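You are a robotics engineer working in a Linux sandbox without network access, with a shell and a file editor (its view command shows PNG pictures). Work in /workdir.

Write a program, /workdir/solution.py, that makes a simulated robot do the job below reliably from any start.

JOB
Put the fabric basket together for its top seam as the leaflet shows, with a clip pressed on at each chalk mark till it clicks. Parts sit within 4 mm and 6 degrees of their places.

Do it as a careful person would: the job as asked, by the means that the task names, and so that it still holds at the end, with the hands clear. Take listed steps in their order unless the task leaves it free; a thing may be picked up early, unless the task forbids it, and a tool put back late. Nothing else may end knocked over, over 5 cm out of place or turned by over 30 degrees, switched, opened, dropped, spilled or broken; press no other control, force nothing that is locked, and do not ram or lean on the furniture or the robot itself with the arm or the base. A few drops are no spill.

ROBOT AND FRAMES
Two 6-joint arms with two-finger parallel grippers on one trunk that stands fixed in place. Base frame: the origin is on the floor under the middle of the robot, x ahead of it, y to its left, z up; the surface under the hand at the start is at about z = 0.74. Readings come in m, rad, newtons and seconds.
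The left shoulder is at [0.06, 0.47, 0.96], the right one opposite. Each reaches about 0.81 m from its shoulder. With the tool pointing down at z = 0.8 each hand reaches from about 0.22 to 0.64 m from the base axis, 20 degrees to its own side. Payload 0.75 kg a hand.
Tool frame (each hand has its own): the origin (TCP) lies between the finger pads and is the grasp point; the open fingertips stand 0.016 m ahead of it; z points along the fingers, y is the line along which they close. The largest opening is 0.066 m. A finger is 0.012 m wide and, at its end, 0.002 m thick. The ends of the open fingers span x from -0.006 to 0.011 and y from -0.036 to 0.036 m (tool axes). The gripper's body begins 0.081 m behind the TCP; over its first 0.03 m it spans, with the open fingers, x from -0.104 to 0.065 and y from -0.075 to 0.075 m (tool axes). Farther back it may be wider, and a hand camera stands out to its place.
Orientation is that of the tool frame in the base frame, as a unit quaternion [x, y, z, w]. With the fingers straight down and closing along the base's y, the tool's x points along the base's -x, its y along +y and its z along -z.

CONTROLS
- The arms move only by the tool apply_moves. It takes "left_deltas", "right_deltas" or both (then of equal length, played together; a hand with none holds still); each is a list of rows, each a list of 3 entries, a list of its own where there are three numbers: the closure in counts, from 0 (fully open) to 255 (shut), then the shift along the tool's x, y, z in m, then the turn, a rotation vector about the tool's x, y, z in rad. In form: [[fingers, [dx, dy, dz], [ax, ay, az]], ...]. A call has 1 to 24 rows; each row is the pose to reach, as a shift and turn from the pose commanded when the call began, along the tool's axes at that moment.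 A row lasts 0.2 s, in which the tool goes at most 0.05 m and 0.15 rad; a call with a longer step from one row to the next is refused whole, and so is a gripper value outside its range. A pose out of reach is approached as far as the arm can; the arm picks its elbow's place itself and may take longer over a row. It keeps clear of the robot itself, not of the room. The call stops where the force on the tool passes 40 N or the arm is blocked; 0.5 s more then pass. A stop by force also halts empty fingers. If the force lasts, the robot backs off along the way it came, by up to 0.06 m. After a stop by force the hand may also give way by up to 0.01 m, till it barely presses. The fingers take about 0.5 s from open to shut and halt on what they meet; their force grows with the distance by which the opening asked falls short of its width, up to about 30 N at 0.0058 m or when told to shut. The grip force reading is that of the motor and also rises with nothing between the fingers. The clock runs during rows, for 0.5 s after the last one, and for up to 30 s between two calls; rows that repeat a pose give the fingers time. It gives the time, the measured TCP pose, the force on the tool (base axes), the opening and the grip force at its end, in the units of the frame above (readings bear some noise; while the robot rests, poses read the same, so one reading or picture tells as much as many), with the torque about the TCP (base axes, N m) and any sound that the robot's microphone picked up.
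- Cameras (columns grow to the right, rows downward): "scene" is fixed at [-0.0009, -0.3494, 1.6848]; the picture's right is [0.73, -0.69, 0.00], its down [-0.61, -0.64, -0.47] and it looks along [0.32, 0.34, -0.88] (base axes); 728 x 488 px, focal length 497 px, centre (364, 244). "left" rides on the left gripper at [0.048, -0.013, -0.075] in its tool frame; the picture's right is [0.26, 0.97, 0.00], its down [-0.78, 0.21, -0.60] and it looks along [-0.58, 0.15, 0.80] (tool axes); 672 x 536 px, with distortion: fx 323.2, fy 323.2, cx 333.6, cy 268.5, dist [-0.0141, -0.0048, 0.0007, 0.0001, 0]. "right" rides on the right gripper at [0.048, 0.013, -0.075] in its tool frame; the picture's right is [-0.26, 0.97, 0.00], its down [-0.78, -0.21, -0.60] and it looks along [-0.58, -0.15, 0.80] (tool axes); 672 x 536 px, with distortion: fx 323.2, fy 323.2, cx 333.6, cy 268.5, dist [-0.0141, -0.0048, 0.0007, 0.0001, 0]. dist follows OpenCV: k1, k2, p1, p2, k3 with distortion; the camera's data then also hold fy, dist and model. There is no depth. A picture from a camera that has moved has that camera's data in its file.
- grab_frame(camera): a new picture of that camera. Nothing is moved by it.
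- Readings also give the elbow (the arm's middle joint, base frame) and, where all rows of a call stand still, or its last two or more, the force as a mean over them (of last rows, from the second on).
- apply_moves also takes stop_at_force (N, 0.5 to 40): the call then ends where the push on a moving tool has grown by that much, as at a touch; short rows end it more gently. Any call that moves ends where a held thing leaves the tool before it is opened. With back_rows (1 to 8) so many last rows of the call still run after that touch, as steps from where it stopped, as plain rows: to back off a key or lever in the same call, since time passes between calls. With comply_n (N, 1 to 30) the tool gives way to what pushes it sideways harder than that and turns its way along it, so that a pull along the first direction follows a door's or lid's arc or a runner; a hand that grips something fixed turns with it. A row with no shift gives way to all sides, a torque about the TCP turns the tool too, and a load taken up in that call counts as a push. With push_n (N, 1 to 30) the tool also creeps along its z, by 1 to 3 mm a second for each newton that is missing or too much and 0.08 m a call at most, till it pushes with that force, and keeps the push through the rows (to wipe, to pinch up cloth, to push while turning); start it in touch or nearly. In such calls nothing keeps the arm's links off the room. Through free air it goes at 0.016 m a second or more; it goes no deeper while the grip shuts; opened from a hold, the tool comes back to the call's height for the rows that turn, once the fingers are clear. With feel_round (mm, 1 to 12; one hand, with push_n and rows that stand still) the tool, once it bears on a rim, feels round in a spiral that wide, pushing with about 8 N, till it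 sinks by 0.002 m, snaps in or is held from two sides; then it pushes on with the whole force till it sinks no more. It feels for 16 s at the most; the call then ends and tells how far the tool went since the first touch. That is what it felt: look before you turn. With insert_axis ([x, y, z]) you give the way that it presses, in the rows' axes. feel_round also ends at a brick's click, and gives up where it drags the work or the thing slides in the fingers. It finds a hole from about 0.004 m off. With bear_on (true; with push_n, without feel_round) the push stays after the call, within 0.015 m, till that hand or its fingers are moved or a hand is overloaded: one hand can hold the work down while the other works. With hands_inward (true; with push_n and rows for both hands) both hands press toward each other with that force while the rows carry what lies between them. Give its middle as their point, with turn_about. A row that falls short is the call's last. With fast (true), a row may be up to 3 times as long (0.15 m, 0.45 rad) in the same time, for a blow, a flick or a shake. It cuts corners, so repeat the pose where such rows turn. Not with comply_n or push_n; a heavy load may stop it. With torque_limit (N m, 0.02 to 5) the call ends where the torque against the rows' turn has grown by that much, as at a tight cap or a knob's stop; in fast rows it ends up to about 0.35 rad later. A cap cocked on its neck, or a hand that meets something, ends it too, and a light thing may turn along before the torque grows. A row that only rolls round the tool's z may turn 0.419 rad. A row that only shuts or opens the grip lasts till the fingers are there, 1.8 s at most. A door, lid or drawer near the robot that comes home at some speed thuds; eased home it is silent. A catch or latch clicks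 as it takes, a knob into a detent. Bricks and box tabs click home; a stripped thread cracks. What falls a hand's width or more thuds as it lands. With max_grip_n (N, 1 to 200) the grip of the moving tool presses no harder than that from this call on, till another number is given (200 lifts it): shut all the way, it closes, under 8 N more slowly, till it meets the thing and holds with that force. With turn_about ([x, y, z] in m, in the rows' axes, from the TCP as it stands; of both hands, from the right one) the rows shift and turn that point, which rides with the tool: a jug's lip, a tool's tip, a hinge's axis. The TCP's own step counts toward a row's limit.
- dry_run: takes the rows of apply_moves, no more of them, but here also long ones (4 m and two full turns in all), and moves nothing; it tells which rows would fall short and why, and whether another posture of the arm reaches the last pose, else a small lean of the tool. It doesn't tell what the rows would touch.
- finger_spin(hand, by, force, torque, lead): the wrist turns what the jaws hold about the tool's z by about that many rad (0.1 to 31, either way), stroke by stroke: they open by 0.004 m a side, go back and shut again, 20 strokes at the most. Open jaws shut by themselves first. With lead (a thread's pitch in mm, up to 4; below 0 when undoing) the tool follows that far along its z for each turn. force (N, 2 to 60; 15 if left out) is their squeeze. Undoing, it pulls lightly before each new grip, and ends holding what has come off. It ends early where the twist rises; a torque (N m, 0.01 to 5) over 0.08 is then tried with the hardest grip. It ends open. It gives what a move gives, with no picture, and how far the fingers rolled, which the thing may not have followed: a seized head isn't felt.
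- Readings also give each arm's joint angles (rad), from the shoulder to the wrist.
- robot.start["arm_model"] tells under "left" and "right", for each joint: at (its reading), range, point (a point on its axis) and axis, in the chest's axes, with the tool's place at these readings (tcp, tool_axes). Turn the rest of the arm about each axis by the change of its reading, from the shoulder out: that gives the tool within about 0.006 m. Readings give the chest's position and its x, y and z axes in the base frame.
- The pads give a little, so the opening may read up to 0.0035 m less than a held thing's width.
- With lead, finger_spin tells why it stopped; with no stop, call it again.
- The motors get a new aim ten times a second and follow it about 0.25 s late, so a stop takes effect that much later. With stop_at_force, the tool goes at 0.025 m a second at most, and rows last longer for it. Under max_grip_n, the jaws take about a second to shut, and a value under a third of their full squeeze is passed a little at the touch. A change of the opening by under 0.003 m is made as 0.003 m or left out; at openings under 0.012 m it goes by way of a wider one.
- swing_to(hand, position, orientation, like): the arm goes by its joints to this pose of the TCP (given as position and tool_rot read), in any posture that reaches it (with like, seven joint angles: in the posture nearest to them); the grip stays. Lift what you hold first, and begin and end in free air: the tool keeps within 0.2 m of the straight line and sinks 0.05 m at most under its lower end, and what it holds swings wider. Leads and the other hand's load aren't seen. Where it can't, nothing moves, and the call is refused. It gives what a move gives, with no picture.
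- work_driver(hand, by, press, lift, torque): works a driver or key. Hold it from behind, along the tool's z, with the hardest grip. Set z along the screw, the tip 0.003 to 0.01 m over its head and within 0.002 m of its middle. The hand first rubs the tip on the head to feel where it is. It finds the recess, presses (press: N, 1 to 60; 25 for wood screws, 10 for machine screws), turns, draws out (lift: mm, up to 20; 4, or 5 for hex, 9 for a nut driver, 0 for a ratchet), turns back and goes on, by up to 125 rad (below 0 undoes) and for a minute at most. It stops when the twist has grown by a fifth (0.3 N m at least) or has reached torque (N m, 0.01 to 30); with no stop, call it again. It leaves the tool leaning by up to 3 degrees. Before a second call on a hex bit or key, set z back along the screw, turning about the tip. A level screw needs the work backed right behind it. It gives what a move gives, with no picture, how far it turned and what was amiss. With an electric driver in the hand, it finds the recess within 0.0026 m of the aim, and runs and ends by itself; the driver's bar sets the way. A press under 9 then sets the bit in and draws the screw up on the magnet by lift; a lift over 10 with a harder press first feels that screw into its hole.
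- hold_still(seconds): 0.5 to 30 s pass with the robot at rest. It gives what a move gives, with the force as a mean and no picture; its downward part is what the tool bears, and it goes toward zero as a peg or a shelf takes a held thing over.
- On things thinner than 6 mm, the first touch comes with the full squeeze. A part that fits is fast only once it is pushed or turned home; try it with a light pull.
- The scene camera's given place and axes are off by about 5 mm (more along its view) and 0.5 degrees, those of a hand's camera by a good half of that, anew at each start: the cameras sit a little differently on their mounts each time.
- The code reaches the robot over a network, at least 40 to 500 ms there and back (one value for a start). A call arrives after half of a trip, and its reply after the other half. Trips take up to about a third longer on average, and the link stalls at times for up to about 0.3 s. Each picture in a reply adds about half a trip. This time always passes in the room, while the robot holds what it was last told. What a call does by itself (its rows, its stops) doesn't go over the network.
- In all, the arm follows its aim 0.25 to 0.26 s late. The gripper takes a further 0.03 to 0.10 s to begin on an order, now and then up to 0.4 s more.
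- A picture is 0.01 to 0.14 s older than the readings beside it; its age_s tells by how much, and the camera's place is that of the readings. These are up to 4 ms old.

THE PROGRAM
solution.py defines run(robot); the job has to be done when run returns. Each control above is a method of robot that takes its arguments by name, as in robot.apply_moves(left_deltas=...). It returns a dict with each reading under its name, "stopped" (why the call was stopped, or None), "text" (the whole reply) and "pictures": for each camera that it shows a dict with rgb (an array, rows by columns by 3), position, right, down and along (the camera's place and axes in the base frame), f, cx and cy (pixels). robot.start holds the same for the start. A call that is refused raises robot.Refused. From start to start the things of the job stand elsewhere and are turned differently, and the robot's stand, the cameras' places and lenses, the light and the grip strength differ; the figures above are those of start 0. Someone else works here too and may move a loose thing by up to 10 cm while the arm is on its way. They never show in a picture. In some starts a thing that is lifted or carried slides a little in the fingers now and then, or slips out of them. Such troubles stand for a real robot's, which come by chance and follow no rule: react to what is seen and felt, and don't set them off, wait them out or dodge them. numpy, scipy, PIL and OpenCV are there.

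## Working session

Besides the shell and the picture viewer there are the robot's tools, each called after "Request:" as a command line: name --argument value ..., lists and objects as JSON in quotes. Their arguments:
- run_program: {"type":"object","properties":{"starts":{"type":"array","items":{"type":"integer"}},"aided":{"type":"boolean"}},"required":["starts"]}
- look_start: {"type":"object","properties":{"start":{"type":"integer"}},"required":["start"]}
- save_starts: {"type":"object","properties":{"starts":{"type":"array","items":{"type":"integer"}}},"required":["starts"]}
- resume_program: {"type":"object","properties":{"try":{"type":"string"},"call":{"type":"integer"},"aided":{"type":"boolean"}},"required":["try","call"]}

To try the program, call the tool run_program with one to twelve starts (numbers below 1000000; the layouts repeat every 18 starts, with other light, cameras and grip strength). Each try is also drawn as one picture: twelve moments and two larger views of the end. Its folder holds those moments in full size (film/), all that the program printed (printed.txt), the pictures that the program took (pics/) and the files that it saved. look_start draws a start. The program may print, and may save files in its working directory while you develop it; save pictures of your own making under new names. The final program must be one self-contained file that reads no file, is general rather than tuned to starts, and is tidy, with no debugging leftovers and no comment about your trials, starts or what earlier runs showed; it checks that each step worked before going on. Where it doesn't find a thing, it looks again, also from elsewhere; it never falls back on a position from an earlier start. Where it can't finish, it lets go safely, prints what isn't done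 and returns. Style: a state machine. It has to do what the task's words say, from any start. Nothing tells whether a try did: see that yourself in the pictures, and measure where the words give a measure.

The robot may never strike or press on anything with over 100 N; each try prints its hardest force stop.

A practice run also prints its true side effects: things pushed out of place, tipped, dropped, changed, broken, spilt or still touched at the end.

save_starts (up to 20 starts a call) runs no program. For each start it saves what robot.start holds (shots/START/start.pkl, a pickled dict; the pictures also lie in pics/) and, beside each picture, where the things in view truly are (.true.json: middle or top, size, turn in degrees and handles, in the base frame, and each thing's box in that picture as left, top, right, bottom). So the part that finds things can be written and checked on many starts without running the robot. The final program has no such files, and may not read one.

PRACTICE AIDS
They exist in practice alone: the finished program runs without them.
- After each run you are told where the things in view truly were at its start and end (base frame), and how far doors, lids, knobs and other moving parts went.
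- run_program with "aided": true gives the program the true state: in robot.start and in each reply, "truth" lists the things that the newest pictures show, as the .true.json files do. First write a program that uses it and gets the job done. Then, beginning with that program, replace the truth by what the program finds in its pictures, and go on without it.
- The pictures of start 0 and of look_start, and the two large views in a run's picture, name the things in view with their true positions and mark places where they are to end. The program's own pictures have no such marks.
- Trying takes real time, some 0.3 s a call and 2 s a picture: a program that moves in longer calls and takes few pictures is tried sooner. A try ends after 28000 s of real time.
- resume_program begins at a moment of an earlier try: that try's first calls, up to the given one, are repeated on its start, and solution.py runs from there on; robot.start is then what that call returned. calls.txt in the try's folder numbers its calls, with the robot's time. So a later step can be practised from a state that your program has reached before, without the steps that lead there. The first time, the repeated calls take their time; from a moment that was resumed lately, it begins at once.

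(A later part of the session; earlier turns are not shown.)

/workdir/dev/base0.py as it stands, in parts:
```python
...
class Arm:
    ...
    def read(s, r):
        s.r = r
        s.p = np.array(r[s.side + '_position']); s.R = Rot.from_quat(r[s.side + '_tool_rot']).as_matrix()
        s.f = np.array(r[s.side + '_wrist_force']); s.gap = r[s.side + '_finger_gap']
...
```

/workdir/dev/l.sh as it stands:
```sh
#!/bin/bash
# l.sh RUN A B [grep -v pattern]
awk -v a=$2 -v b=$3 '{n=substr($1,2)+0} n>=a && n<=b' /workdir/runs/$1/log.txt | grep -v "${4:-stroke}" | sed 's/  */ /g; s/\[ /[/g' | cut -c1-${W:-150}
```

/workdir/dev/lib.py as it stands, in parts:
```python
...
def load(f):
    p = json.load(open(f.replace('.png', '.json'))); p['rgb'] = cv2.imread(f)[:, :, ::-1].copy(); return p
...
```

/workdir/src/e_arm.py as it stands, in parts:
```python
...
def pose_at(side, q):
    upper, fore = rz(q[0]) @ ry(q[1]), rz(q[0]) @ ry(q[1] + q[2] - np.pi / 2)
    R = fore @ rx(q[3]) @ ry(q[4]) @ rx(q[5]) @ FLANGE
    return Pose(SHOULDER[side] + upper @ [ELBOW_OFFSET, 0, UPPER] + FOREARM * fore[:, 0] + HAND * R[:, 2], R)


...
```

Request:
run_program --starts '[4000,4019,4038,4062,4082,4101,4117,4123,4142,4166,4185,4210]' --aided true

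```text
start 4000: the program ran to its end; ended at 1199 s after 571 calls; force stops 0; side effects: none; picture: runs/047_start4000/film.png
truly, at the start (base frame, m): basket shell middle [0.496, 0.076, 0.79], turned -76.0 degrees; striped lining middle [0.571, 0.364, 0.796], turned -93.0 degrees; base pad middle [0.421, 0.373, 0.765], turned -93.0 degrees; long stiffener middle [0.623, -0.148, 0.794], turned -90.0 degrees; short stiffener middle [0.622, -0.3, 0.777], turned -90.0 degrees; basket handle middle [0.519, -0.138, 0.8], turned -90.0 degrees; long stiffener middle [0.573, -0.148, 0.794], turned -90.0 degrees; short stiffener middle [0.572, -0.3, 0.777], turned -90.0 degrees; basket handle middle [0.519, -0.282, 0.8], turned -90.0 degrees; binding clip middle [0.46, -0.078, 0.764], turned -126.0 degrees; binding clip middle [0.459, -0.18, 0.769], turned -90.0 degrees; binding clip middle [0.459, -0.24, 0.769], turned -90.0 degrees; binding clip middle [0.439, -0.27, 0.764], turned -6.0 degrees; binding clip middle [0.333, -0.074, 0.756], turned -166.0 degrees; binding clip middle [0.419, -0.15, 0.764], turned 92.0 degrees; binding clip middle [0.376, -0.198, 0.764], turned -93.0 degrees
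truly, at the end (base frame, m): basket shell middle [0.456, -0.471, 0.79], turned -180.0 degrees; striped lining middle [0.456, -0.47, 0.792], turned -180.0 degrees; base pad middle [0.454, -0.471, 0.765], turned 0.0 degrees; long stiffener middle [0.456, -0.535, 0.79], turned 0.0 degrees; short stiffener middle [0.366, -0.47, 0.773], turned 90.0 degrees; basket handle middle [0.365, -0.47, 0.854], turned 90.0 degrees; long stiffener middle [0.456, -0.405, 0.79], turned 0.0 degrees; basket handle middle [0.547, -0.471, 0.854], turned -90.0 degrees; binding clip middle [0.477, -0.405, 0.838], turned -180.0 degrees; binding clip middle [0.519, -0.535, 0.838], turned 0.0 degrees; binding clip middle [0.477, -0.536, 0.838], turned -180.0 degrees; binding clip middle [0.393, -0.536, 0.838], turned 180.0 degrees; binding clip middle [0.519, -0.405, 0.838], turned 179.0 degrees; binding clip middle [0.435, -0.405, 0.838], turned 0.0 degrees; binding clip middle [0.393, -0.406, 0.838], turned 0.0 degrees; binding clip middle [0.435, -0.536, 0.838], turned 0.0 degrees
Setback in lower_sheet: the long stiffener has missed its gap

start 4019: the program ran to its end; ended at 1192 s after 627 calls; force stops 0; side effects: none; picture: runs/047_start4019/film.png
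truly, at the start (base frame, m): basket shell middle [0.488, 0.072, 0.79], turned -96.0 degrees; striped lining middle [0.579, 0.353, 0.796], turned -70.0 degrees; base pad middle [0.415, 0.352, 0.765], turned -89.0 degrees; long stiffener middle [0.623, -0.148, 0.794], turned -90.0 degrees; short stiffener middle [0.622, -0.3, 0.777], turned -90.0 degrees; basket handle middle [0.519, -0.138, 0.8], turned -90.0 degrees; long stiffener middle [0.573, -0.148, 0.794], turned -90.0 degrees; short stiffener middle [0.572, -0.3, 0.777], turned -90.0 degrees; basket handle middle [0.519, -0.282, 0.8], turned -90.0 degrees; binding clip middle [0.419, -0.041, 0.749], turned -8.0 degrees; binding clip middle [0.415, -0.158, 0.764], turned 161.0 degrees; binding clip middle [0.459, -0.24, 0.769], turned -90.0 degrees; binding clip middle [0.4, -0.346, 0.764], turned 162.0 degrees; binding clip middle [0.344, -0.044, 0.756], turned -108.0 degrees; binding clip middle [0.339, -0.182, 0.756], turned 92.0 degrees; binding clip middle [0.38, -0.206, 0.764], turned -1.0 degrees
truly, at the end (base frame, m): basket shell middle [0.432, -0.469, 0.79], turned 177.0 degrees; striped lining middle [0.432, -0.469, 0.792], turned 177.0 degrees; base pad middle [0.431, -0.47, 0.765], turned -3.0 degrees; long stiffener middle [0.429, -0.534, 0.79], turned -3.0 degrees; short stiffener middle [0.342, -0.464, 0.773], turned 87.0 degrees; basket handle middle [0.341, -0.463, 0.854], turned 87.0 degrees; long stiffener middle [0.436, -0.404, 0.79], turned -3.0 degrees; short stiffener middle [0.522, -0.472, 0.773], turned -93.0 degrees; basket handle middle [0.523, -0.473, 0.854], turned -93.0 degrees; binding clip middle [0.456, -0.405, 0.838], turned -3.0 degrees; binding clip middle [0.414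, -0.403, 0.838], turned -3.0 degrees; binding clip middle [0.45, -0.535, 0.838], turned 177.0 degrees; binding clip middle [0.498, -0.407, 0.838], turned 177.0 degrees; binding clip middle [0.372, -0.401, 0.838], turned -3.0 degrees; binding clip middle [0.491, -0.537, 0.838], turned -4.0 degrees; binding clip middle [0.408, -0.533, 0.838], turned -3.0 degrees
Setback in take_insert: the grip has missed

start 4038: the program ran to its end; ended at 1312 s after 675 calls; force stops 0; side effects: none; picture: runs/047_start4038/film.png
truly, at the start (base frame, m): basket shell middle [0.507, 0.08, 0.79], turned -90.0 degrees; striped lining middle [0.583, 0.353, 0.796], turned -88.0 degrees; base pad middle [0.415, 0.32, 0.765], turned -88.0 degrees; long stiffener middle [0.623, -0.148, 0.794], turned -90.0 degrees; short stiffener middle [0.622, -0.3, 0.777], turned -90.0 degrees; basket handle middle [0.519, -0.138, 0.8], turned -90.0 degrees; long stiffener middle [0.573, -0.148, 0.794], turned -90.0 degrees; short stiffener middle [0.572, -0.3, 0.777], turned -90.0 degrees; basket handle middle [0.519, -0.282, 0.8], turned -90.0 degrees; binding clip middle [0.51, -0.043, 0.756], turned -77.0 degrees; binding clip middle [0.48, -0.132, 0.764], turned -98.0 degrees; binding clip middle [0.459, -0.24, 0.769], turned -90.0 degrees; binding clip middle [0.436, -0.31, 0.764], turned 20.0 degrees; binding clip middle [0.43, -0.019, 0.748], turned 3.0 degrees; binding clip middle [0.343, -0.172, 0.749], turned -60.0 degrees; binding clip middle [0.366, -0.219, 0.764], turned 135.0 degrees
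truly, at the end (base frame, m): basket shell middle [0.441, -0.473, 0.79], turned -180.0 degrees; striped lining middle [0.441, -0.473, 0.792], turned -180.0 degrees; base pad middle [0.44, -0.472, 0.765], turned -180.0 degrees; long stiffener middle [0.441, -0.538, 0.79], turned 0.0 degrees; basket handle middle [0.352, -0.473, 0.854], turned 90.0 degrees; long stiffener middle [0.44, -0.408, 0.79], turned 0.0 degrees; basket handle middle [0.53, -0.472, 0.854], turned -90.0 degrees; binding clip middle [0.504, -0.407, 0.838], turned -179.0 degrees; binding clip middle [0.42, -0.408, 0.838], turned -180.0 degrees; binding clip middle [0.463, -0.538, 0.838], turned 180.0 degrees; binding clip middle [0.379, -0.538, 0.838], turned 179.0 degrees; binding clip middle [0.462, -0.407, 0.838], turned 1.0 degrees; binding clip middle [0.378, -0.408, 0.838], turned -180.0 degrees; binding clip middle [0.505, -0.538, 0.838], turned 179.0 degrees; binding clip middle [0.421, -0.538, 0.838], turned 0.0 degrees; basket parts board middle [0.509, 0.351, 0.744], turned -88.0 degrees

start 4062: the program ran to its end; ended at 1238 s after 597 calls; force stops 0; side effects: none; picture: runs/047_start4062/film.png
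truly, at the start (base frame, m): basket shell middle [0.411, 0.062, 0.79], turned -94.0 degrees; striped lining middle [0.495, 0.444, 0.796], turned 87.0 degrees; base pad middle [0.325, 0.384, 0.765], turned -100.0 degrees; long stiffener middle [0.523, -0.148, 0.794], turned -90.0 degrees; short stiffener middle [0.522, -0.3, 0.777], turned -90.0 degrees; basket handle middle [0.419, -0.138, 0.8], turned -90.0 degrees; long stiffener middle [0.473, -0.148, 0.794], turned -90.0 degrees; short stiffener middle [0.472, -0.3, 0.777], turned -90.0 degrees; basket handle middle [0.419, -0.282, 0.8], turned -90.0 degrees; binding clip middle [0.443, -0.075, 0.764], turned -92.0 degrees; binding clip middle [0.359, -0.18, 0.769], turned -90.0 degrees; binding clip middle [0.359, -0.24, 0.769], turned -90.0 degrees; binding clip middle [0.386, -0.335, 0.764], turned -76.0 degrees; binding clip middle [0.222, -0.018, 0.749], turned -137.0 degrees; binding clip middle [0.283, -0.154, 0.764], turned -49.0 degrees; binding clip middle [0.325, -0.216, 0.764], turned 61.0 degrees
truly, at the end (base frame, m): basket shell middle [0.457, -0.468, 0.79], turned 179.0 degrees; striped lining middle [0.456, -0.468, 0.792], turned 179.0 degrees; base pad middle [0.455, -0.468, 0.765], turned 179.0 degrees; long stiffener middle [0.455, -0.533, 0.79], turned 179.0 degrees; basket handle middle [0.366, -0.465, 0.854], turned -91.0 degrees; long stiffener middle [0.458, -0.403, 0.79], turned -1.0 degrees; basket handle middle [0.547, -0.469, 0.854], turned -91.0 degrees; binding clip middle [0.479, -0.403, 0.838], turned -1.0 degrees; binding clip middle [0.395, -0.402, 0.838], turned 179.0 degrees; binding clip middle [0.476, -0.534, 0.838], turned 179.0 degrees; binding clip middle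 [0.392, -0.532, 0.838], turned 179.0 degrees; binding clip middle [0.521, -0.404, 0.838], turned 179.0 degrees; binding clip middle [0.437, -0.403, 0.838], turned -1.0 degrees; binding clip middle [0.518, -0.534, 0.838], turned -2.0 degrees; binding clip middle [0.434, -0.533, 0.838], turned -2.0 degrees; basket parts board middle [0.4, 0.37, 0.744], turned -100.0 degrees
Setback in check_insert: the pad sat too high
Setback in check_insert: the pad sat too high

start 4082: the program ran to its end; ended at 1302 s after 585 calls; force stops 0; side effects: none; picture: runs/047_start4082/film.png
truly, at the start (base frame, m): basket shell middle [0.482, 0.047, 0.79], turned -90.0 degrees; striped lining middle [0.521, 0.313, 0.796], turned -92.0 degrees; base pad middle [0.371, 0.319, 0.765], turned -92.0 degrees; long stiffener middle [0.573, -0.198, 0.794], turned -90.0 degrees; short stiffener middle [0.572, -0.35, 0.777], turned -90.0 degrees; basket handle middle [0.469, -0.188, 0.8], turned -90.0 degrees; long stiffener middle [0.523, -0.198, 0.794], turned -90.0 degrees; short stiffener middle [0.522, -0.35, 0.777], turned -90.0 degrees; basket handle middle [0.469, -0.332, 0.8], turned -90.0 degrees; binding clip middle [0.392, -0.165, 0.764], turned 85.0 degrees; binding clip middle [0.409, -0.23, 0.769], turned -90.0 degrees; binding clip middle [0.409, -0.29, 0.769], turned -90.0 degrees; binding clip middle [0.492, -0.349, 0.764], turned 76.0 degrees; binding clip middle [0.349, -0.17, 0.769], turned -90.0 degrees; binding clip middle [0.325, -0.227, 0.764], turned 145.0 degrees; binding clip middle [0.292, -0.304, 0.749], turned 81.0 degrees
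truly, at the end (base frame, m): basket shell middle [0.454, -0.522, 0.79], turned 179.0 degrees; striped lining middle [0.453, -0.522, 0.792], turned 179.0 degrees; base pad middle [0.452, -0.521, 0.765], turned -1.0 degrees; long stiffener middle [0.453, -0.587, 0.79], turned 179.0 degrees; basket handle middle [0.364, -0.52, 0.854], turned -91.0 degrees; long stiffener middle [0.454, -0.457, 0.79], turned -1.0 degrees; basket handle middle [0.544, -0.522, 0.854], turned -91.0 degrees; binding clip middle [0.475, -0.457, 0.838], turned 0.0 degrees; binding clip middle [0.391, -0.456, 0.838], turned 179.0 degrees; binding clip middle [0.474, -0.587, 0.838], turned -1.0 degrees; binding clip middle [0.39, -0.586, 0.838], turned 0.0 degrees; binding clip middle [0.517, -0.457, 0.838], turned 179.0 degrees; binding clip middle [0.433, -0.456, 0.838], turned -1.0 degrees; binding clip middle [0.516, -0.587, 0.838], turned 179.0 degrees; binding clip middle [0.432, -0.587, 0.838], turned 179.0 degrees; basket parts board middle [0.447, 0.316, 0.744], turned -92.0 degrees

start 4101: the program ran to its end; ended at 1540 s after 680 calls; force stops 0; side effects: none; picture: runs/047_start4101/film.png
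truly, at the start (base frame, m): basket shell middle [0.437, 0.062, 0.79], turned -99.0 degrees; striped lining middle [0.485, 0.391, 0.796], turned -91.0 degrees; base pad middle [0.317, 0.343, 0.765], turned 108.0 degrees; long stiffener middle [0.523, -0.148, 0.794], turned -90.0 degrees; short stiffener middle [0.522, -0.3, 0.777], turned -90.0 degrees; basket handle middle [0.419, -0.138, 0.8], turned -90.0 degrees; long stiffener middle [0.473, -0.148, 0.794], turned -90.0 degrees; short stiffener middle [0.472, -0.3, 0.777], turned -90.0 degrees; basket handle middle [0.419, -0.282, 0.8], turned -90.0 degrees; binding clip middle [0.347, -0.031, 0.756], turned 130.0 degrees; binding clip middle [0.342, -0.139, 0.764], turned 77.0 degrees; binding clip middle [0.359, -0.24, 0.769], turned -90.0 degrees; binding clip middle [0.392, -0.294, 0.764], turned -153.0 degrees; binding clip middle [0.238, -0.062, 0.756], turned 3.0 degrees; binding clip middle [0.236, -0.134, 0.756], turned 114.0 degrees; binding clip middle [0.283, -0.183, 0.764], turned -125.0 degrees
truly, at the end (base frame, m): basket shell middle [0.452, -0.465, 0.79], turned 178.0 degrees; striped lining middle [0.452, -0.465, 0.792], turned -2.0 degrees; base pad middle [0.453, -0.465, 0.765], turned 179.0 degrees; long stiffener middle [0.45, -0.531, 0.79], turned 178.0 degrees; short stiffener middle [0.362, -0.463, 0.773], turned -92.0 degrees; basket handle middle [0.363, -0.462, 0.854], turned -92.0 degrees; long stiffener middle [0.454, -0.401, 0.79], turned -2.0 degrees; basket handle middle [0.542, -0.467, 0.854], turned -92.0 degrees; binding clip middle [0.475, -0.401, 0.838], turned -2.0 degrees; binding clip middle [0.391, -0.398, 0.838], turned 178.0 degrees; binding clip middle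 [0.471, -0.531, 0.838], turned 178.0 degrees; binding clip middle [0.387, -0.528, 0.838], turned 178.0 degrees; binding clip middle [0.517, -0.402, 0.838], turned 177.0 degrees; binding clip middle [0.433, -0.4, 0.838], turned -2.0 degrees; binding clip middle [0.513, -0.532, 0.838], turned 178.0 degrees; binding clip middle [0.429, -0.53, 0.838], turned 178.0 degrees
Setback in lower_sheet: it does not go in
Setback in lower_sheet: it does not go in
Setback in lower_sheet: it does not go in

start 4117: the program ran to its end; ended at 1299 s after 610 calls; force stops 0; side effects: none; picture: runs/047_start4117/film.png
truly, at the start (base frame, m): basket shell middle [0.445, 0.053, 0.79], turned -98.0 degrees; striped lining middle [0.557, 0.411, 0.796], turned 9.0 degrees; base pad middle [0.373, 0.385, 0.765], turned -96.0 degrees; long stiffener middle [0.573, -0.198, 0.794], turned -90.0 degrees; short stiffener middle [0.572, -0.35, 0.777], turned -90.0 degrees; basket handle middle [0.469, -0.188, 0.8], turned -90.0 degrees; long stiffener middle [0.523, -0.198, 0.794], turned -90.0 degrees; short stiffener middle [0.522, -0.35, 0.777], turned -90.0 degrees; basket handle middle [0.469, -0.332, 0.8], turned -90.0 degrees; binding clip middle [0.372, -0.136, 0.764], turned 142.0 degrees; binding clip middle [0.436, -0.202, 0.764], turned -77.0 degrees; binding clip middle [0.409, -0.29, 0.769], turned -90.0 degrees; binding clip middle [0.349, -0.443, 0.747], turned -76.0 degrees; binding clip middle [0.328, -0.127, 0.764], turned -141.0 degrees; binding clip middle [0.325, -0.242, 0.764], turned 32.0 degrees; binding clip middle [0.288, -0.312, 0.749], turned -86.0 degrees
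truly, at the end (base frame, m): basket shell middle [0.52, -0.521, 0.79], turned 176.0 degrees; striped lining middle [0.519, -0.521, 0.792], turned 177.0 degrees; base pad middle [0.518, -0.521, 0.765], turned -3.0 degrees; long stiffener middle [0.515, -0.586, 0.79], turned 176.0 degrees; short stiffener middle [0.429, -0.516, 0.773], turned -93.0 degrees; basket handle middle [0.431, -0.515, 0.854], turned -94.0 degrees; long stiffener middle [0.523, -0.456, 0.79], turned -3.0 degrees; basket handle middle [0.611, -0.526, 0.854], turned -94.0 degrees; binding clip middle [0.545, -0.458, 0.838], turned -3.0 degrees; binding clip middle [0.461, -0.453, 0.838], turned 176.0 degrees; binding clip middle [0.537, -0.588, 0.838], turned -4.0 degrees; binding clip middle [0.453, -0.582, 0.838], turned 176.0 degrees; binding clip middle [0.587, -0.46, 0.838], turned 176.0 degrees; binding clip middle [0.503, -0.455, 0.838], turned -4.0 degrees; binding clip middle [0.579, -0.59, 0.838], turned 176.0 degrees; binding clip middle [0.495, -0.585, 0.838], turned 176.0 degrees

start 4123: the program ran to its end; ended at 1061 s after 574 calls; force stops 0; side effects: none; picture: runs/047_start4123/film.png
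truly, at the start (base frame, m): basket shell middle [0.415, 0.081, 0.79], turned -77.0 degrees; striped lining middle [0.517, 0.458, 0.796], turned 120.0 degrees; base pad middle [0.334, 0.374, 0.765], turned -89.0 degrees; long stiffener middle [0.523, -0.148, 0.794], turned -90.0 degrees; short stiffener middle [0.522, -0.3, 0.777], turned -90.0 degrees; basket handle middle [0.419, -0.138, 0.8], turned -90.0 degrees; long stiffener middle [0.473, -0.148, 0.794], turned -90.0 degrees; short stiffener middle [0.472, -0.3, 0.777], turned -90.0 degrees; basket handle middle [0.419, -0.282, 0.8], turned -90.0 degrees; binding clip middle [0.391, -0.085, 0.764], turned 34.0 degrees; binding clip middle [0.359, -0.18, 0.769], turned -90.0 degrees; binding clip middle [0.359, -0.24, 0.769], turned -90.0 degrees; binding clip middle [0.386, -0.314, 0.764], turned 15.0 degrees; binding clip middle [0.338, -0.126, 0.764], turned -26.0 degrees; binding clip middle [0.317, -0.21, 0.764], turned -76.0 degrees; binding clip middle [0.299, -0.24, 0.769], turned -90.0 degrees
truly, at the end (base frame, m): basket shell middle [0.508, -0.466, 0.79], turned -2.0 degrees; striped lining middle [0.508, -0.466, 0.792], turned -2.0 degrees; base pad middle [0.509, -0.467, 0.765], turned -2.0 degrees; long stiffener middle [0.507, -0.531, 0.79], turned 178.0 degrees; short stiffener middle [0.418, -0.463, 0.773], turned -92.0 degrees; basket handle middle [0.418, -0.462, 0.854], turned -92.0 degrees; long stiffener middle [0.511, -0.401, 0.79], turned -2.0 degrees; basket handle middle [0.597, -0.47, 0.854], turned -92.0 degrees; binding clip middle [0.574, -0.404, 0.838], turned -2.0 degrees; binding clip middle [0.448, -0.399, 0.838], turned 178.0 degrees; binding clip middle [0.527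, -0.532, 0.838], turned -2.0 degrees; binding clip middle [0.485, -0.531, 0.838], turned -2.0 degrees; binding clip middle [0.532, -0.402, 0.838], turned -1.0 degrees; binding clip middle [0.49, -0.401, 0.838], turned 178.0 degrees; binding clip middle [0.569, -0.534, 0.838], turned 178.0 degrees; binding clip middle [0.443, -0.529, 0.838], turned 178.0 degrees

start 4142: the program ran to its end; ended at 1224 s after 609 calls; force stops 0; side effects: none; picture: runs/047_start4142/film.png
truly, at the start (base frame, m): basket shell middle [0.48, 0.038, 0.79], turned -73.0 degrees; striped lining middle [0.566, 0.418, 0.796], turned 138.0 degrees; base pad middle [0.379, 0.324, 0.765], turned -88.0 degrees; long stiffener middle [0.573, -0.198, 0.794], turned -90.0 degrees; short stiffener middle [0.572, -0.35, 0.777], turned -90.0 degrees; basket handle middle [0.469, -0.188, 0.8], turned -90.0 degrees; long stiffener middle [0.523, -0.198, 0.794], turned -90.0 degrees; short stiffener middle [0.522, -0.35, 0.777], turned -90.0 degrees; basket handle middle [0.469, -0.332, 0.8], turned -90.0 degrees; binding clip middle [0.38, -0.143, 0.764], turned -95.0 degrees; binding clip middle [0.409, -0.23, 0.769], turned -90.0 degrees; binding clip middle [0.409, -0.29, 0.769], turned -90.0 degrees; binding clip middle [0.375, -0.361, 0.764], turned 151.0 degrees; binding clip middle [0.322, -0.127, 0.764], turned 158.0 degrees; binding clip middle [0.319, -0.228, 0.764], turned -168.0 degrees; binding clip middle [0.292, -0.294, 0.749], turned -92.0 degrees
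truly, at the end (base frame, m): basket shell middle [0.447, -0.516, 0.79], turned -1.0 degrees; striped lining middle [0.447, -0.516, 0.792], turned 179.0 degrees; base pad middle [0.447, -0.515, 0.765], turned -1.0 degrees; long stiffener middle [0.447, -0.581, 0.79], turned 179.0 degrees; short stiffener middle [0.357, -0.515, 0.773], turned -91.0 degrees; basket handle middle [0.357, -0.514, 0.854], turned -91.0 degrees; long stiffener middle [0.449, -0.451, 0.79], turned -1.0 degrees; short stiffener middle [0.537, -0.516, 0.773], turned -90.0 degrees; basket handle middle [0.539, -0.516, 0.854], turned -91.0 degrees; binding clip middle [0.427, -0.451, 0.838], turned 179.0 degrees; binding clip middle [0.385, -0.45, 0.838], turned 180.0 degrees; binding clip middle [0.467, -0.581, 0.838], turned -1.0 degrees; binding clip middle [0.425, -0.581, 0.838], turned -1.0 degrees; binding clip middle [0.469, -0.451, 0.838], turned 179.0 degrees; binding clip middle [0.511, -0.452, 0.838], turned -1.0 degrees; binding clip middle [0.509, -0.582, 0.838], turned 180.0 degrees
Setback in survey: stopped in row 18 (left hand): the arm was blocked; the commanded pose is now the measured one
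Setback in survey: the arm has fallen short
Setback in put_insert: stopped in row 7 (left hand): the held thing left the tool; the commanded pose is now the measured one

start 4166: the program ran to its end; ended at 1326 s after 626 calls; force stops 0; side effects: none; picture: runs/047_start4166/film.png
truly, at the start (base frame, m): basket shell middle [0.435, 0.094, 0.79], turned -72.0 degrees; striped lining middle [0.519, 0.454, 0.796], turned 77.0 degrees; base pad middle [0.331, 0.37, 0.765], turned -90.0 degrees; long stiffener middle [0.521, -0.148, 0.794], turned -90.0 degrees; short stiffener middle [0.522, -0.3, 0.777], turned -90.0 degrees; basket handle middle [0.419, -0.138, 0.8], turned -90.0 degrees; long stiffener middle [0.471, -0.148, 0.794], turned -90.0 degrees; short stiffener middle [0.472, -0.3, 0.777], turned -90.0 degrees; basket handle middle [0.419, -0.282, 0.8], turned -90.0 degrees; binding clip middle [0.379, -0.068, 0.764], turned 139.0 degrees; binding clip middle [0.343, -0.174, 0.764], turned 75.0 degrees; binding clip middle [0.359, -0.24, 0.769], turned -90.0 degrees; binding clip middle [0.393, -0.342, 0.764], turned 18.0 degrees; binding clip middle [0.282, -0.3, 0.764], turned -69.0 degrees; binding clip middle [0.309, -0.422, 0.747], turned -177.0 degrees; basket parts board middle [0.407, -0.21, 0.756], turned -90.0 degrees
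truly, at the end (base frame, m): basket shell middle [0.479, -0.472, 0.79], turned -1.0 degrees; striped lining middle [0.479, -0.472, 0.792], turned 179.0 degrees; base pad middle [0.481, -0.471, 0.765], turned 179.0 degrees; long stiffener middle [0.478, -0.537, 0.79], turned 179.0 degrees; short stiffener middle [0.389, -0.47, 0.773], turned -91.0 degrees; basket handle middle [0.388, -0.47, 0.854], turned -91.0 degrees; long stiffener middle [0.48, -0.407, 0.79], turned -1.0 degrees; basket handle middle [0.568, -0.473, 0.854], turned -91.0 degrees; binding clip middle [0.501, -0.407, 0.838], turned 178.0 degrees; binding clip middle [0.417, -0.406, 0.838], turned -1.0 degrees; binding clip middle [0.499, -0.537, 0.838], turned 179.0 degrees; binding clip middle [0.415, -0.536, 0.838], turned -1.0 degrees; binding clip middle [0.543, -0.407, 0.838], turned 179.0 degrees; binding clip middle [0.459, -0.406, 0.838], turned -1.0 degrees; binding clip middle [0.541, -0.538, 0.838], turned 179.0 degrees; binding clip middle [0.457, -0.536, 0.838], turned 178.0 degrees
Setback in press_clip: the basket is not where it was

start 4185: the program ran to its end; ended at 967 s after 524 calls; force stops 0; side effects: none; picture: runs/047_start4185/film.png
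truly, at the start (base frame, m): basket shell middle [0.463, 0.027, 0.79], turned -116.0 degrees; striped lining middle [0.518, 0.317, 0.796], turned -95.0 degrees; base pad middle [0.369, 0.329, 0.765], turned -95.0 degrees; long stiffener middle [0.573, -0.198, 0.794], turned -90.0 degrees; short stiffener middle [0.572, -0.35, 0.777], turned -90.0 degrees; basket handle middle [0.469, -0.188, 0.8], turned -90.0 degrees; long stiffener middle [0.523, -0.198, 0.794], turned -90.0 degrees; short stiffener middle [0.522, -0.35, 0.777], turned -90.0 degrees; basket handle middle [0.469, -0.332, 0.8], turned -90.0 degrees; binding clip middle [0.443, -0.162, 0.764], turned 172.0 degrees; binding clip middle [0.39, -0.253, 0.764], turned -162.0 degrees; binding clip middle [0.409, -0.29, 0.769], turned -90.0 degrees; binding clip middle [0.394, -0.359, 0.764], turned -43.0 degrees; binding clip middle [0.291, -0.162, 0.756], turned -22.0 degrees; binding clip middle [0.299, -0.273, 0.756], turned 156.0 degrees; binding clip middle [0.368, -0.319, 0.764], turned -168.0 degrees
truly, at the end (base frame, m): basket shell middle [0.442, -0.52, 0.79], turned 179.0 degrees; striped lining middle [0.441, -0.52, 0.792], turned 179.0 degrees; base pad middle [0.44, -0.521, 0.765], turned 0.0 degrees; long stiffener middle [0.441, -0.586, 0.79], turned 179.0 degrees; short stiffener middle [0.351, -0.52, 0.773], turned -90.0 degrees; basket handle middle [0.351, -0.519, 0.854], turned -91.0 degrees; long stiffener middle [0.443, -0.455, 0.79], turned -1.0 degrees; short stiffener middle [0.532, -0.521, 0.773], turned -91.0 degrees; basket handle middle [0.53, -0.521, 0.854], turned -91.0 degrees; binding clip middle [0.463, -0.455, 0.838], turned -1.0 degrees; binding clip middle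 [0.379, -0.454, 0.838], turned 179.0 degrees; binding clip middle [0.504, -0.586, 0.838], turned 179.0 degrees; binding clip middle [0.42, -0.585, 0.838], turned 179.0 degrees; binding clip middle [0.505, -0.456, 0.838], turned -2.0 degrees; binding clip middle [0.421, -0.455, 0.838], turned 179.0 degrees; binding clip middle [0.462, -0.585, 0.838], turned 179.0 degrees

start 4210: the program ran to its end; ended at 1339 s after 655 calls; force stops 0; side effects: none; picture: runs/047_start4210/film.png
truly, at the start (base frame, m): basket shell middle [0.485, 0.013, 0.79], turned -77.0 degrees; striped lining middle [0.531, 0.32, 0.796], turned -90.0 degrees; base pad middle [0.366, 0.41, 0.765], turned -67.0 degrees; long stiffener middle [0.573, -0.198, 0.794], turned -90.0 degrees; short stiffener middle [0.572, -0.35, 0.777], turned -90.0 degrees; basket handle middle [0.469, -0.188, 0.8], turned -90.0 degrees; long stiffener middle [0.523, -0.198, 0.794], turned -90.0 degrees; short stiffener middle [0.522, -0.35, 0.777], turned -90.0 degrees; basket handle middle [0.469, -0.332, 0.8], turned -90.0 degrees; binding clip middle [0.431, -0.179, 0.764], turned 59.0 degrees; binding clip middle [0.379, -0.242, 0.764], turned 93.0 degrees; binding clip middle [0.409, -0.29, 0.769], turned -90.0 degrees; binding clip middle [0.409, -0.35, 0.769], turned -90.0 degrees; binding clip middle [0.304, -0.037, 0.749], turned -170.0 degrees; binding clip middle [0.324, -0.259, 0.764], turned 151.0 degrees; binding clip middle [0.316, -0.326, 0.764], turned 172.0 degrees
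truly, at the end (base frame, m): basket shell middle [0.449, -0.515, 0.79], turned -2.0 degrees; striped lining middle [0.449, -0.514, 0.792], turned -2.0 degrees; base pad middle [0.448, -0.515, 0.765], turned 178.0 degrees; long stiffener middle [0.446, -0.58, 0.79], turned 178.0 degrees; short stiffener middle [0.359, -0.512, 0.773], turned -92.0 degrees; basket handle middle [0.36, -0.512, 0.854], turned -92.0 degrees; long stiffener middle [0.452, -0.45, 0.79], turned -2.0 degrees; basket handle middle [0.54, -0.517, 0.854], turned -92.0 degrees; binding clip middle [0.472, -0.45, 0.838], turned 178.0 degrees; binding clip middle [0.388, -0.448, 0.838], turned -2.0 degrees; binding clip middle [0.468, -0.58, 0.838], turned 178.0 degrees; binding clip middle [0.384, -0.578, 0.838], turned 178.0 degrees; binding clip middle [0.514, -0.452, 0.838], turned 178.0 degrees; binding clip middle [0.43, -0.449, 0.838], turned -2.0 degrees; binding clip middle [0.51, -0.582, 0.838], turned 177.0 degrees; binding clip middle [0.426, -0.579, 0.838], turned 178.0 degrees
```

```bash
cd /workdir; grep -c HEMMED runs/047_*/log.txt | tr '\n' ' '; echo; W=190 dev/l.sh 047_start4142 0 62 'stroke\|mount\|TRUE'; python3 - <<'EOF'
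exec(open('dev/lib.py').read())
import pickle
np.set_printoptions(precision=3,suppress=True,linewidth=200)
mv=pickle.load(open('runs/047_start4142/moves.pkl','rb'))
for n,side,aims,q,f,g,want in mv:
    if 12<=n<=30 and side=='left':
        print(n,side,'force',f,'rows',len(aims)-1,'from',aims[0],'to',aims[-1],'q',q, pose_at(side,q).p)
EOF
```

```text
runs/047_start4000/log.txt:0 runs/047_start4019/log.txt:0 runs/047_start4038/log.txt:0 runs/047_start4062/log.txt:0 runs/047_start4082/log.txt:0 runs/047_start4101/log.txt:0 runs/047_start4117/log.txt:0 runs/047_start4123/log.txt:0 runs/047_start4142/log.txt:0 runs/047_start4166/log.txt:0 runs/047_start4185/log.txt:0 runs/047_start4210/log.txt:0 
[0] STATE survey t=0
[1] ## stopped in row 18 (left hand): the arm was blocked; the commanded pose is now the measured one None
[1] SETBACK in survey: stopped in row 18 (left hand): the arm was blocked; the commanded pose is now the measured one
[1] STATE recover t=5
[1] STATE survey t=5
[3] SETBACK in survey: the arm has fallen short
[3] STATE recover t=8
[3] STATE survey t=8
[6] locate rack 0 0.75 248 [452.5 -277.6 743.31] yaw -2.5 lean [1.38 2.21]
[8] locate rack 1 0.78 254 [452.9 -275.98 741.55] yaw -2.5 lean [1.71 2.14]
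[8] learn [466.12 -260.37 740.13] yaw -2.8 lean [0.09 0.1 ] [0. 0.47 0.01 0.73 -3. 0.01]
[10] locate rack 0 0.70 203 [471.43 -260.39 739.29] yaw -2.7 lean [0.37 -0.12]
[10] learn [464.81 -260.4 739.64] yaw -0.6 lean [0.21 -0.02] [0. -0.28 0.96 0.68 -3.17 -2.11]
[13] locate rack 0 0.63 227 [463.88 -257.18 739.07] yaw -0.5 lean [-0.11 0.32]
[13] learn [463.5 -256.71 739.49] yaw 0.1 lean [0.02 0.25] [0.01 -0.35 0.98 0.8 -3.05 -2.73]
[15] locate rack 0 0.88 239 [460.37 -258.06 741.51] yaw 0.1 lean [-0.09 0.07]
[15] learn [458.95 -259.76 740.65] yaw -0.0 lean [0.05 0.12] [-0.01 -0.5 1.19 0.83 -2.95 -2.59]
[17] locate shell 0 0.98 247 [487.02 38.32 738.88] yaw -73.8 lean [-0.83 0.09]
[20] locate shell 0 0.90 220 [489.67 44.59 742.51] yaw -76.2 lean [-2.78 -2.56]
[20] learn [470.17 26.22 740.02] yaw -75.9 lean [-0.07 -0.09] [0. 0.14 0.01 -3.68 -0.17 -0.08]
[22] locate shell 0 0.99 233 [471.76 27.8 739.64] yaw -75.9 lean [-0.19 -0.66]
[22] learn [471.39 27.45 739.71] yaw -75.1 lean [-0.17 -0.38] [0. 0.06 0.13 -3.83 -0.38 -0.88]
[24] locate shell 0 0.92 220 [469.03 25. 740.22] yaw -75.2 lean [0.7 1.08]
[24] learn [470.97 26.44 739.78] yaw -74.7 lean [0.54 0.92] [0.02 0.01 0.25 -3.59 -0.49 -1.36]
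[26] locate shell 0 0.89 150 [472.14 29.22 739.63] yaw -74.5 lean [-0.46 -0.07]
[26] learn [473.06 28.52 739.8 ] yaw -74.4 lean [-0.47 -0.11] [0.02 0.25 -0.2 -3.57 -0.24 -1.45]
[26] STATE take_insert t=59
[28] locate lining 0 0.90 148 [568.17 406.55 748.51] yaw -43.5 lean [-0.15 0.34]
[30] locate lining 1 0.92 130 [567.11 406.6 748.43] yaw -43.3 lean [-0.06 -0.43]
[33] before 0.88 148 [1.02 -0.72 0.02] rot [-0.43 -0.1 -0.22]
[37] grasp [-54.3 -62.3 88. ] rot [0. 180. 0.] [-1.71 0.28 -2.02] rot [-0.03 -0.19 -0.18] 0.002
[38] STATE put_insert t=82
[40] in hand 0.90 63 [-6.76 -0.88 -0.79] rot [-0.3 3.98 0.06]
[40] mouth 0.99 72 [0.17 -2. 1.37] rot [-0.1 0.03 -0.06]
[44] in hand 0.92 65 [-0.07 -0.03 0.02] rot [0.05 0.04 0.02]
[44] mouth 0.92 58 [0.38 0.52 0.39] rot [-0.03 0.03 -0.16]
[44] miss [-0.78 0.32 109.72] rot [-0.12 0.34 -0.08] [0.17 0.79 109.72]
[44] STATE lower_lining t=95
[45] sink [1.01 0.14 -0.09] [1.16 3.84 -1.66] [1.5 -1.6 2.9]
[46] sink [1.1 -0.23 0.46] [0.74 -0.99 -1.76] [1. -1.3 3.2]
[48] sink [0.57 -0.29 0.01] [0.66 5.99 -2.51] [1.3 -0.9 2.7]
[51] STATE check_insert t=108
[53] locate shell 0 0.94 199 [472.83 27.46 739.49] yaw -74.5 lean [0.04 -0.09]
[53] check 0.97 87 [-0.9 -0.64 0.85] rot [0.23 0.53 0.06]
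[53] STATE take_insert t=109
[55] locate pad 0 0.99 143 [377.86 315.73 751.52] yaw -89.2 lean [-0.41 -0.18]
[57] locate pad 1 1.00 166 [377.58 315.95 750.81] yaw -89.2 lean [-0.55 -0.04]
[61] before 0.90 110 [-1.32 -0.82 0.75] rot [0.08 0.24 -0.07]
19 left force [-8.3  7.7 -3. ] rows 13 from [-0.242 -0.512  2.187  0.004  1.46  -0.242] to [-0.834  0.497  1.132  0.008  1.424 -0.038] q [-0.835  0.506  1.144  0.007  1.425 -0.034] [0.403 0.093 0.971]
21 left force [-8.2 11.6 -2.5] rows 9 from [-0.834  0.497  1.132  0.008  1.424 -0.038] to [-0.971  0.735  0.801  0.133  1.553 -0.843] q [-0.97   0.741  0.821  0.132  1.547 -0.841] [0.394 0.029 0.946]
23 left force [ 11.8 -10.3   1.6] rows 17 from [-0.971  0.735  0.801  0.133  1.553 -0.843] to [-0.694  0.648  0.938 -0.011  1.506  1.019] q [-0.694  0.682  0.944 -0.008  1.506  1.014] [0.472 0.125 0.94 ]
25 left force [ 5.9 -8.9 -1.7] rows 15 from [-0.694  0.648  0.938 -0.011  1.506  1.019] to [-0.984  0.412  1.542  0.283  0.889 -0.598] q [-0.981  0.448  1.535  0.275  0.901 -0.59 ] [0.38  0.068 0.897]
27 left force [ 8.1 -3.4 -0.8] rows 12 from [-0.984  0.412  1.542  0.283  0.889 -0.598] to [-0.234  0.164  1.757  0.058  1.225 -0.007] q [-0.236  0.188  1.761  0.063  1.218 -0.012] [0.44  0.391 0.933]
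29 left force [-8.1  1.3 -2.1] rows 5 from [-0.234  0.164  1.757  0.058  1.225 -0.007] to [-0.152  0.384  1.444  0.058  1.323 -0.002] q [-0.154  0.387  1.463  0.062  1.318 -0.006] [0.508 0.413 0.933]
```

```bash
cd /workdir && python3 - <<'EOF'
exec(open('dev/lib.py').read())
import pickle
np.set_printoptions(precision=3,suppress=True,linewidth=200)
for run in ('047_start4142','045_start3044'):
  mv=pickle.load(open(f'runs/{run}/moves.pkl','rb'))
  for n,side,aims,q,f,g,want in mv:
    if n<=5:
        print(run,n,side,'force',f,'rows',len(aims)-1,'from',aims[0],pose_at(side,aims[0]).p,'to',aims[-1],pose_at(side,aims[-1]).p,'\n    q',q, pose_at(side,q).p)
EOF
head -8 runs/047_start4142/calls.txt; ls runs/047_start4142/pics | head -8; python3 dev/mont.py -c 2 -s 0.9 runs/047_start4142/film/00* runs/047_start4142/film/01*; W=190 dev/l.sh 047_start4142 62 100 'stroke\|mount' | cut -c1-150
```

```text
047_start4142 1 left force [-4.9  2.  -5.5] rows 18 from [-1.027  1.018  0.196  0.     1.951 -1.021] [ 0.351 -0.012  0.972] to [-0.242 -0.512  2.187 -0.001  1.46  -0.242] [0.258 0.421 1.02 ] 
    q [-0.328  0.761  0.299 -0.034  2.087 -0.356] [0.541 0.3   1.083]
047_start4142 2 left force [-5.5  1.2 -5.3] rows 17 from [-0.328  0.761  0.299 -0.034  2.087 -0.356] [0.541 0.3   1.083] to [-0.242 -0.512  2.187  0.004  1.46  -0.242] [0.259 0.422 1.02 ] 
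    q [-0.328  0.761  0.299 -0.034  2.087 -0.356] [0.541 0.3   1.083]
047_start4142 4 left force [ 4.  -1.   3.2] rows 16 from [-0.327  0.684  0.371 -0.034  2.093 -0.356] [0.527 0.305 1.103] to [-0.242 -0.512  2.187  0.004  1.46  -0.242] [0.259 0.422 1.02 ] 
    q [-0.241 -0.502  2.188  0.004  1.464 -0.243] [0.258 0.422 1.017]
047_start4142 5 right force [1.  0.4 2.8] rows 7 from [ 0.291  0.065  1.657 -0.002  1.435  0.289] [ 0.417 -0.363  1.011] to [0.733 0.157 1.702 0.004 1.297 0.694] [ 0.35  -0.208  0.962] 
    q [ 0.733  0.147  1.703 -0.002  1.292  0.698] [ 0.351 -0.208  0.965]
045_start3044 1 left force [ 4.7 -0.4  2.8] rows 16 from [-1.126  0.758  0.474 -0.     1.927 -1.12 ] [ 0.288 -0.007  1.037] to [-0.242 -0.512  2.187  0.001  1.46  -0.242] [0.259 0.421 1.02 ] 
    q [-0.227 -0.509  2.187 -0.013  1.465 -0.224] [0.258 0.422 1.019]
045_start3044 2 right force [-4.4 -4.1 -0.3] rows 6 from [ 0.464 -0.045  1.719 -0.     1.481  0.462] [ 0.366 -0.317  1.032] to [0.738 0.15  1.704 0.    1.287 0.699] [ 0.35  -0.206  0.964] 
    q [ 0.738  0.146  1.71  -0.003  1.294  0.705] [ 0.348 -0.209  0.964]
045_start3044 4 right force [ 1.  -0.2  2.6] rows 16 from [0.738 0.15  1.704 0.    1.287 0.699] [ 0.35  -0.206  0.964] to [ 0.337  0.175  1.795  0.078  1.187 -1.097] [ 0.418 -0.329  0.929] 
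    q [ 0.34   0.169  1.788  0.073  1.192 -1.088] [ 0.419 -0.329  0.933]
1 5.2 s apply_moves
2 6.3 s apply_moves
3 7.5 s swing_to
4 11.4 s apply_moves
5 13.5 s apply_moves
6 13.7 s grab_frame
7 17.2 s apply_moves
8 17.3 s grab_frame
000_left.json
000_left.png
000_right.json
000_right.png
000_scene.json
000_scene.png
008_right.json
008_right.png
[63] grasp [0. 0. 30.] rot [-177.27 0. -31.26] [-0.63 -0.03 -0.76] rot [-0.01 -0.37 0.02] 0.0047
[64] STATE put_insert t=136
[65] ## stopped in row 7 (left hand): the held thing left the tool; the commanded pose is now the measured one None
[65] SETBACK in put_insert: stopped in row 7 (left hand): the held thing left the tool; the commanded pose is now the measured one
[65] STATE recover t=139
[67] STATE take_insert t=142
[71] locate pad 0 1.00 180 [378.14 303.75 751. ] yaw -86.4 lean [-0.43 -0.01]
[75] before 0.90 111 [-1.57 -0.84 0.47] rot [-0.03 0.25 -0.22]
[77] grasp [0. 0. 30.] rot [-177.27 0. -31.26] [-0.01 -0.23 -0.5 ] rot [0.03 -0.19 0.41] 0.0038
[78] STATE put_insert t=167
[80] in hand 0.97 32 [-0.29 0.64 0.79] rot [0.63 0.55 0.48]
[83] basket 0.90 36 [-1.05 -0.64 -0.99] rot [0.03 0.07 -0.04]
[83] miss [0.67 0.35 108.76] rot [-0.4 0.05 0.02] [0.5 -0.69 108.76]
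[83] TRUE basket shell [0.48, 0.038, 0.79] -73.0 0 [0.74, 0.84]
[83] TRUE striped lining [0.479, 0.038, 0.792] 107.0 0 [0.744, 0.84]
[83] TRUE base pad [0.48, 0.036, 0.862] -73.0 1 [0.843, 0.88]
[83] STATE lower_pad t=176
[84] sink [-0.47 -0.55 -1.22] [2.63 4.82 4.64] [1.4 -1.1 1.7]
[85] sink [-0.44 -0.15 -0.49] [0.03 7.52 -2.36] [-9.7 8.9 0.5]
[86] in hand 1.00 35 [0.21 -0.5 -1.58] rot [-0.46 -0.14 0.09]
[87] sink [-0.27 -0.29 -0.88] [-0.06 6.77 -3.91] [1.3 0.5 2.4]
[90] STATE check_insert t=195
[93] locate shell 0 0.90 282 [471.2 27.04 740.11] yaw -74.4 lean [-0.09 -0.18]
[93] check 1.00 140 [0.9 1.61 1.56] rot [0.6 -0.53 -0.37]
[93] TRUE basket shell [0.478, 0.037, 0.79] -73.0 0 [0.74, 0.84]
[93] TRUE striped lining [0.478, 0.037, 0.792] 107.0 0 [0.744, 0.84]
[93] TRUE base pad [0.479, 0.037, 0.765] -74.0 0 [0.748, 0.782]
[93] STATE find_clips t=202
[96] locate rack 0 0.74 232 [461.27 -260.28 740.37] yaw -0.1 lean [0.24 0.26]
[98] spots [[309.0, -303.0], [325.0, -227.0], [316.0, -422.0], [380.0, -359.0], [416.0, -218.0], [416.0, -281.0]]
[100] spots [[309.0, -303.0], [325.0, -227.0], [316.0, -422.0], [380.0, -359.0], [416.0, -218.0], [416.0, -281.0], [329.0, -126.0], [387.0, -142.0]]
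```

View /workdir/v/a.png

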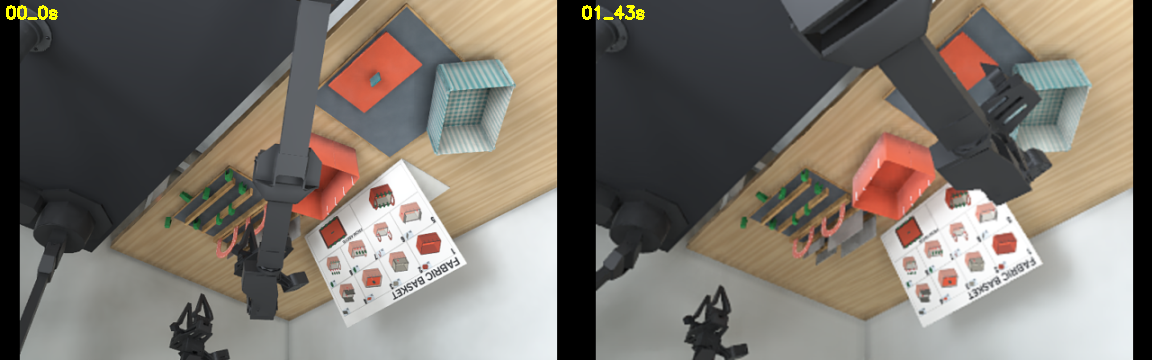

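Request:
save_starts --starts '[4142]'

```text
shots/4142: start.pkl, pics/000_scene.true.json, pics/000_right.true.json, pics/000_left.true.json
```

```bash
cd /workdir && python3 - <<'EOF'
exec(open('dev/lib.py').read())
import pickle,glob
np.set_printoptions(precision=2,suppress=True,linewidth=200)
L=[];R=[]
for f in glob.glob('runs/04[0-7]_*/moves.pkl'):
    mv=pickle.load(open(f,'rb'))
    if not mv or mv[0][0]>3: continue
    for side,out in (('left',L),('right',R)):
        m=next((m for m in mv if m[1]==side),None)
        if m: out.append(np.r_[m[2][0][2],pose_at(side,m[2][0]).p])
L=np.array(L);R=np.array(R)
print(len(L),np.sort(L[:,0])[:16],L.min(0),L.max(0)); print(R.min(0),R.max(0))
EOF
```

```text
70 [0.2  0.41 0.47 0.57 0.59 0.63 0.65 0.68 0.72 0.72 0.72 0.72 0.74 0.74 0.75 0.76] [ 0.2   0.28 -0.01  0.97] [1.35 0.35 0.11 1.07]
[ 1.34  0.3  -0.41  1.  ] [ 1.84  0.46 -0.18  1.11]
```

```bash
cd /workdir && python3 -c "
import pickle; s=pickle.load(open('shots/4142/start.pkl','rb')); print({k:v for k,v in s.items() if k.startswith('left')}); print([ (j['at'],j['range']) for j in s['arm_model']['left']['joints']] if 'joints' in s['arm_model']['left'] else s['arm_model']['left'])" | cut -c1-900; W=150 dev/l.sh 047_start4019 24 46 'stroke\|mount\|TRUE'; grep -n -B12 "SETBACK" runs/047_start4166/log.txt | cut -c1-150; grep -n "SETBACK" runs/047_start4101/log.txt
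```

```text
{'left_position': [0.3515, -0.0118, 0.9719], 'left_tool_rot': [0.003, 1.0, 0.01, -0.006], 'left_wrist_force': [0.3, 0.1, -1.3], 'left_ft_torque': [0.17, 0.17, -0.02], 'left_finger_gap': 0.066, 'left_gripper_force': 0.1, 'left_joint angles': [1.026, 1.018, 0.0, 0.195, 0.002, 1.951, 1.021], 'left_elbow': [0.208, 0.225, 1.0671]}
{'at': [1.02625, 1.01805, 0.0, 0.19548, 0.00157, 1.95128, 1.02154], 'range': [[-3.05433, 3.05433], [-1.81514, 1.22173], [0.0, 0.0], [0.03491, 3.10669], [-3.05433, 3.05433], [-1.8326, 2.19911], [-3.05433, 3.05433]], 'point': [[0.06, 0.47, -0.048], [0.06, 0.47, 0.0], [0.06, 0.47, 0.0], [0.2085, 0.2249, 0.1068], [0.3055, 0.0646, 0.1768], [0.354, -0.0155, 0.2118], [0.3527, -0.0136, 0.1071]], 'axis': [[0.0, 0.0, -1.0], [0.8554, 0.518, 0.0], [0.0, 0.0, 0.0], [0.8554, 0.518, 0.0], [-0.4853, 0.8013, -0.3498], [0.8557, 0.5175, -0.0015], [0.0132, -0.0189, 0.9997]], 'slides': [False, False, False, False, False, False, False], 'tcp': [0.3515, -0.0118, 0.0121], 'tool_axes': [[-0.9999, 0.0045, 0.0125], [0.0047, 0.9998, 0.0189], [-0.0124, 0.0189, -0.9997]]}
[24] locate shell 0 0.95 236 [495.68 74.62 740.07] yaw 84.0 lean [-0.23 -0.36]
[24] learn [495.98 74.71 740.07] yaw 84.5 lean [-0.2 -0.17] [0. 0.51 -0.54 0.44 -1.39 3.73]
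[24] STATE take_insert t=50
[26] locate lining 0 0.96 165 [588.33 355.28 747.3 ] yaw -70.3 lean [0.26 0.47]
[28] locate lining 1 0.93 146 [586.24 355.15 747.93] yaw -69.9 lean [-0.09 -0.21]
[31] before 0.83 137 [0.82 0.6 0.25] rot [0.17 -0.23 0.17]
[35] grasp [-54.3 -62.3 88. ] rot [0. 180. 0.] [-1.03 -0.47 -2.38] rot [-0.2 -0.24 -0.24] 0.0023
[36] STATE put_insert t=72
[38] in hand 0.86 71 [0.09 -0.95 1.75] rot [-0.15 -0.58 0.05]
[38] mouth 0.92 70 [-1.24 0.06 0.1 ] rot [-0. 0.03 0.07]
[42] in hand 0.87 71 [-0.1 -0.07 0.84] rot [0.09 -0.03 -0.01]
[42] mouth 1.00 55 [-0.04 -0.34 0.35] rot [0.02 -0.02 -0.14]
[42] miss [-2.07 0.45 110.21] rot [0.23 0.24 0.21] [0.69 1.97 110.21]
[46] in hand 0.87 72 [-0.07 -0.02 0.41] rot [0.04 -0.02 0. ]
[46] mouth 1.00 60 [-0.02 0.31 0.22] rot [0.02 -0.02 0. ]
[46] miss [0.95 0.31 110.3 ] rot [0.05 -0.2 0.14] [0.24 -1.01 110.3 ]
[46] STATE lower_lining t=91
406-[373]   marks 0.24999999999997247
407-[373]    miss [ 0.33 -5.   43.15] rot [-0.56 -0.19  0.22]
408-[374]       stroke [-1.15  0.58 -0.54] [-0.68 -1.   -0.35]
409-[375]       stroke [ 0.71 -1.36 -0.02] [-2.48  0.99  0.08]
410-[376]       stroke [ 0.94 -1.69  0.11] [-0.55 -1.29 -0.03]
411-[377]   in hand 0.86 37 [ 0.04 -0.16 -0.01] rot [-0.09 -0.01  0.  ] tilt 0 true 0 [ 1. -9. -1.]
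412-[377]   basket 0.75 82 [-0.99 -0.22  0.35] rot [-0.01  0.07 -0.02]
413-[377]   marks 0.5000000000000004
414-[377]    miss [-0.64  1.94 22.76] rot [ 0.07 -0.02  0.02]
415-[378]       stroke [-0.24  0.15  0.16] [ 0.81  4.58 -2.37]
416-[379]   in hand 0.87 38 [ 0.04 -0.18 -0.02] rot [-0.05 -0.01  0.03] tilt 0 true 0 [ 1. -9. -1.]
417-[379]   basket 0.39 12 [ 5.77  0.46 -0.07] rot [-0.01  0.    0.31]
418:[379] SETBACK in press_clip: the basket is not where it was
186:[180] SETBACK in lower_sheet: it does not go in
326:[297] SETBACK in lower_sheet: it does not go in
389:[345] SETBACK in lower_sheet: it does not go in
```

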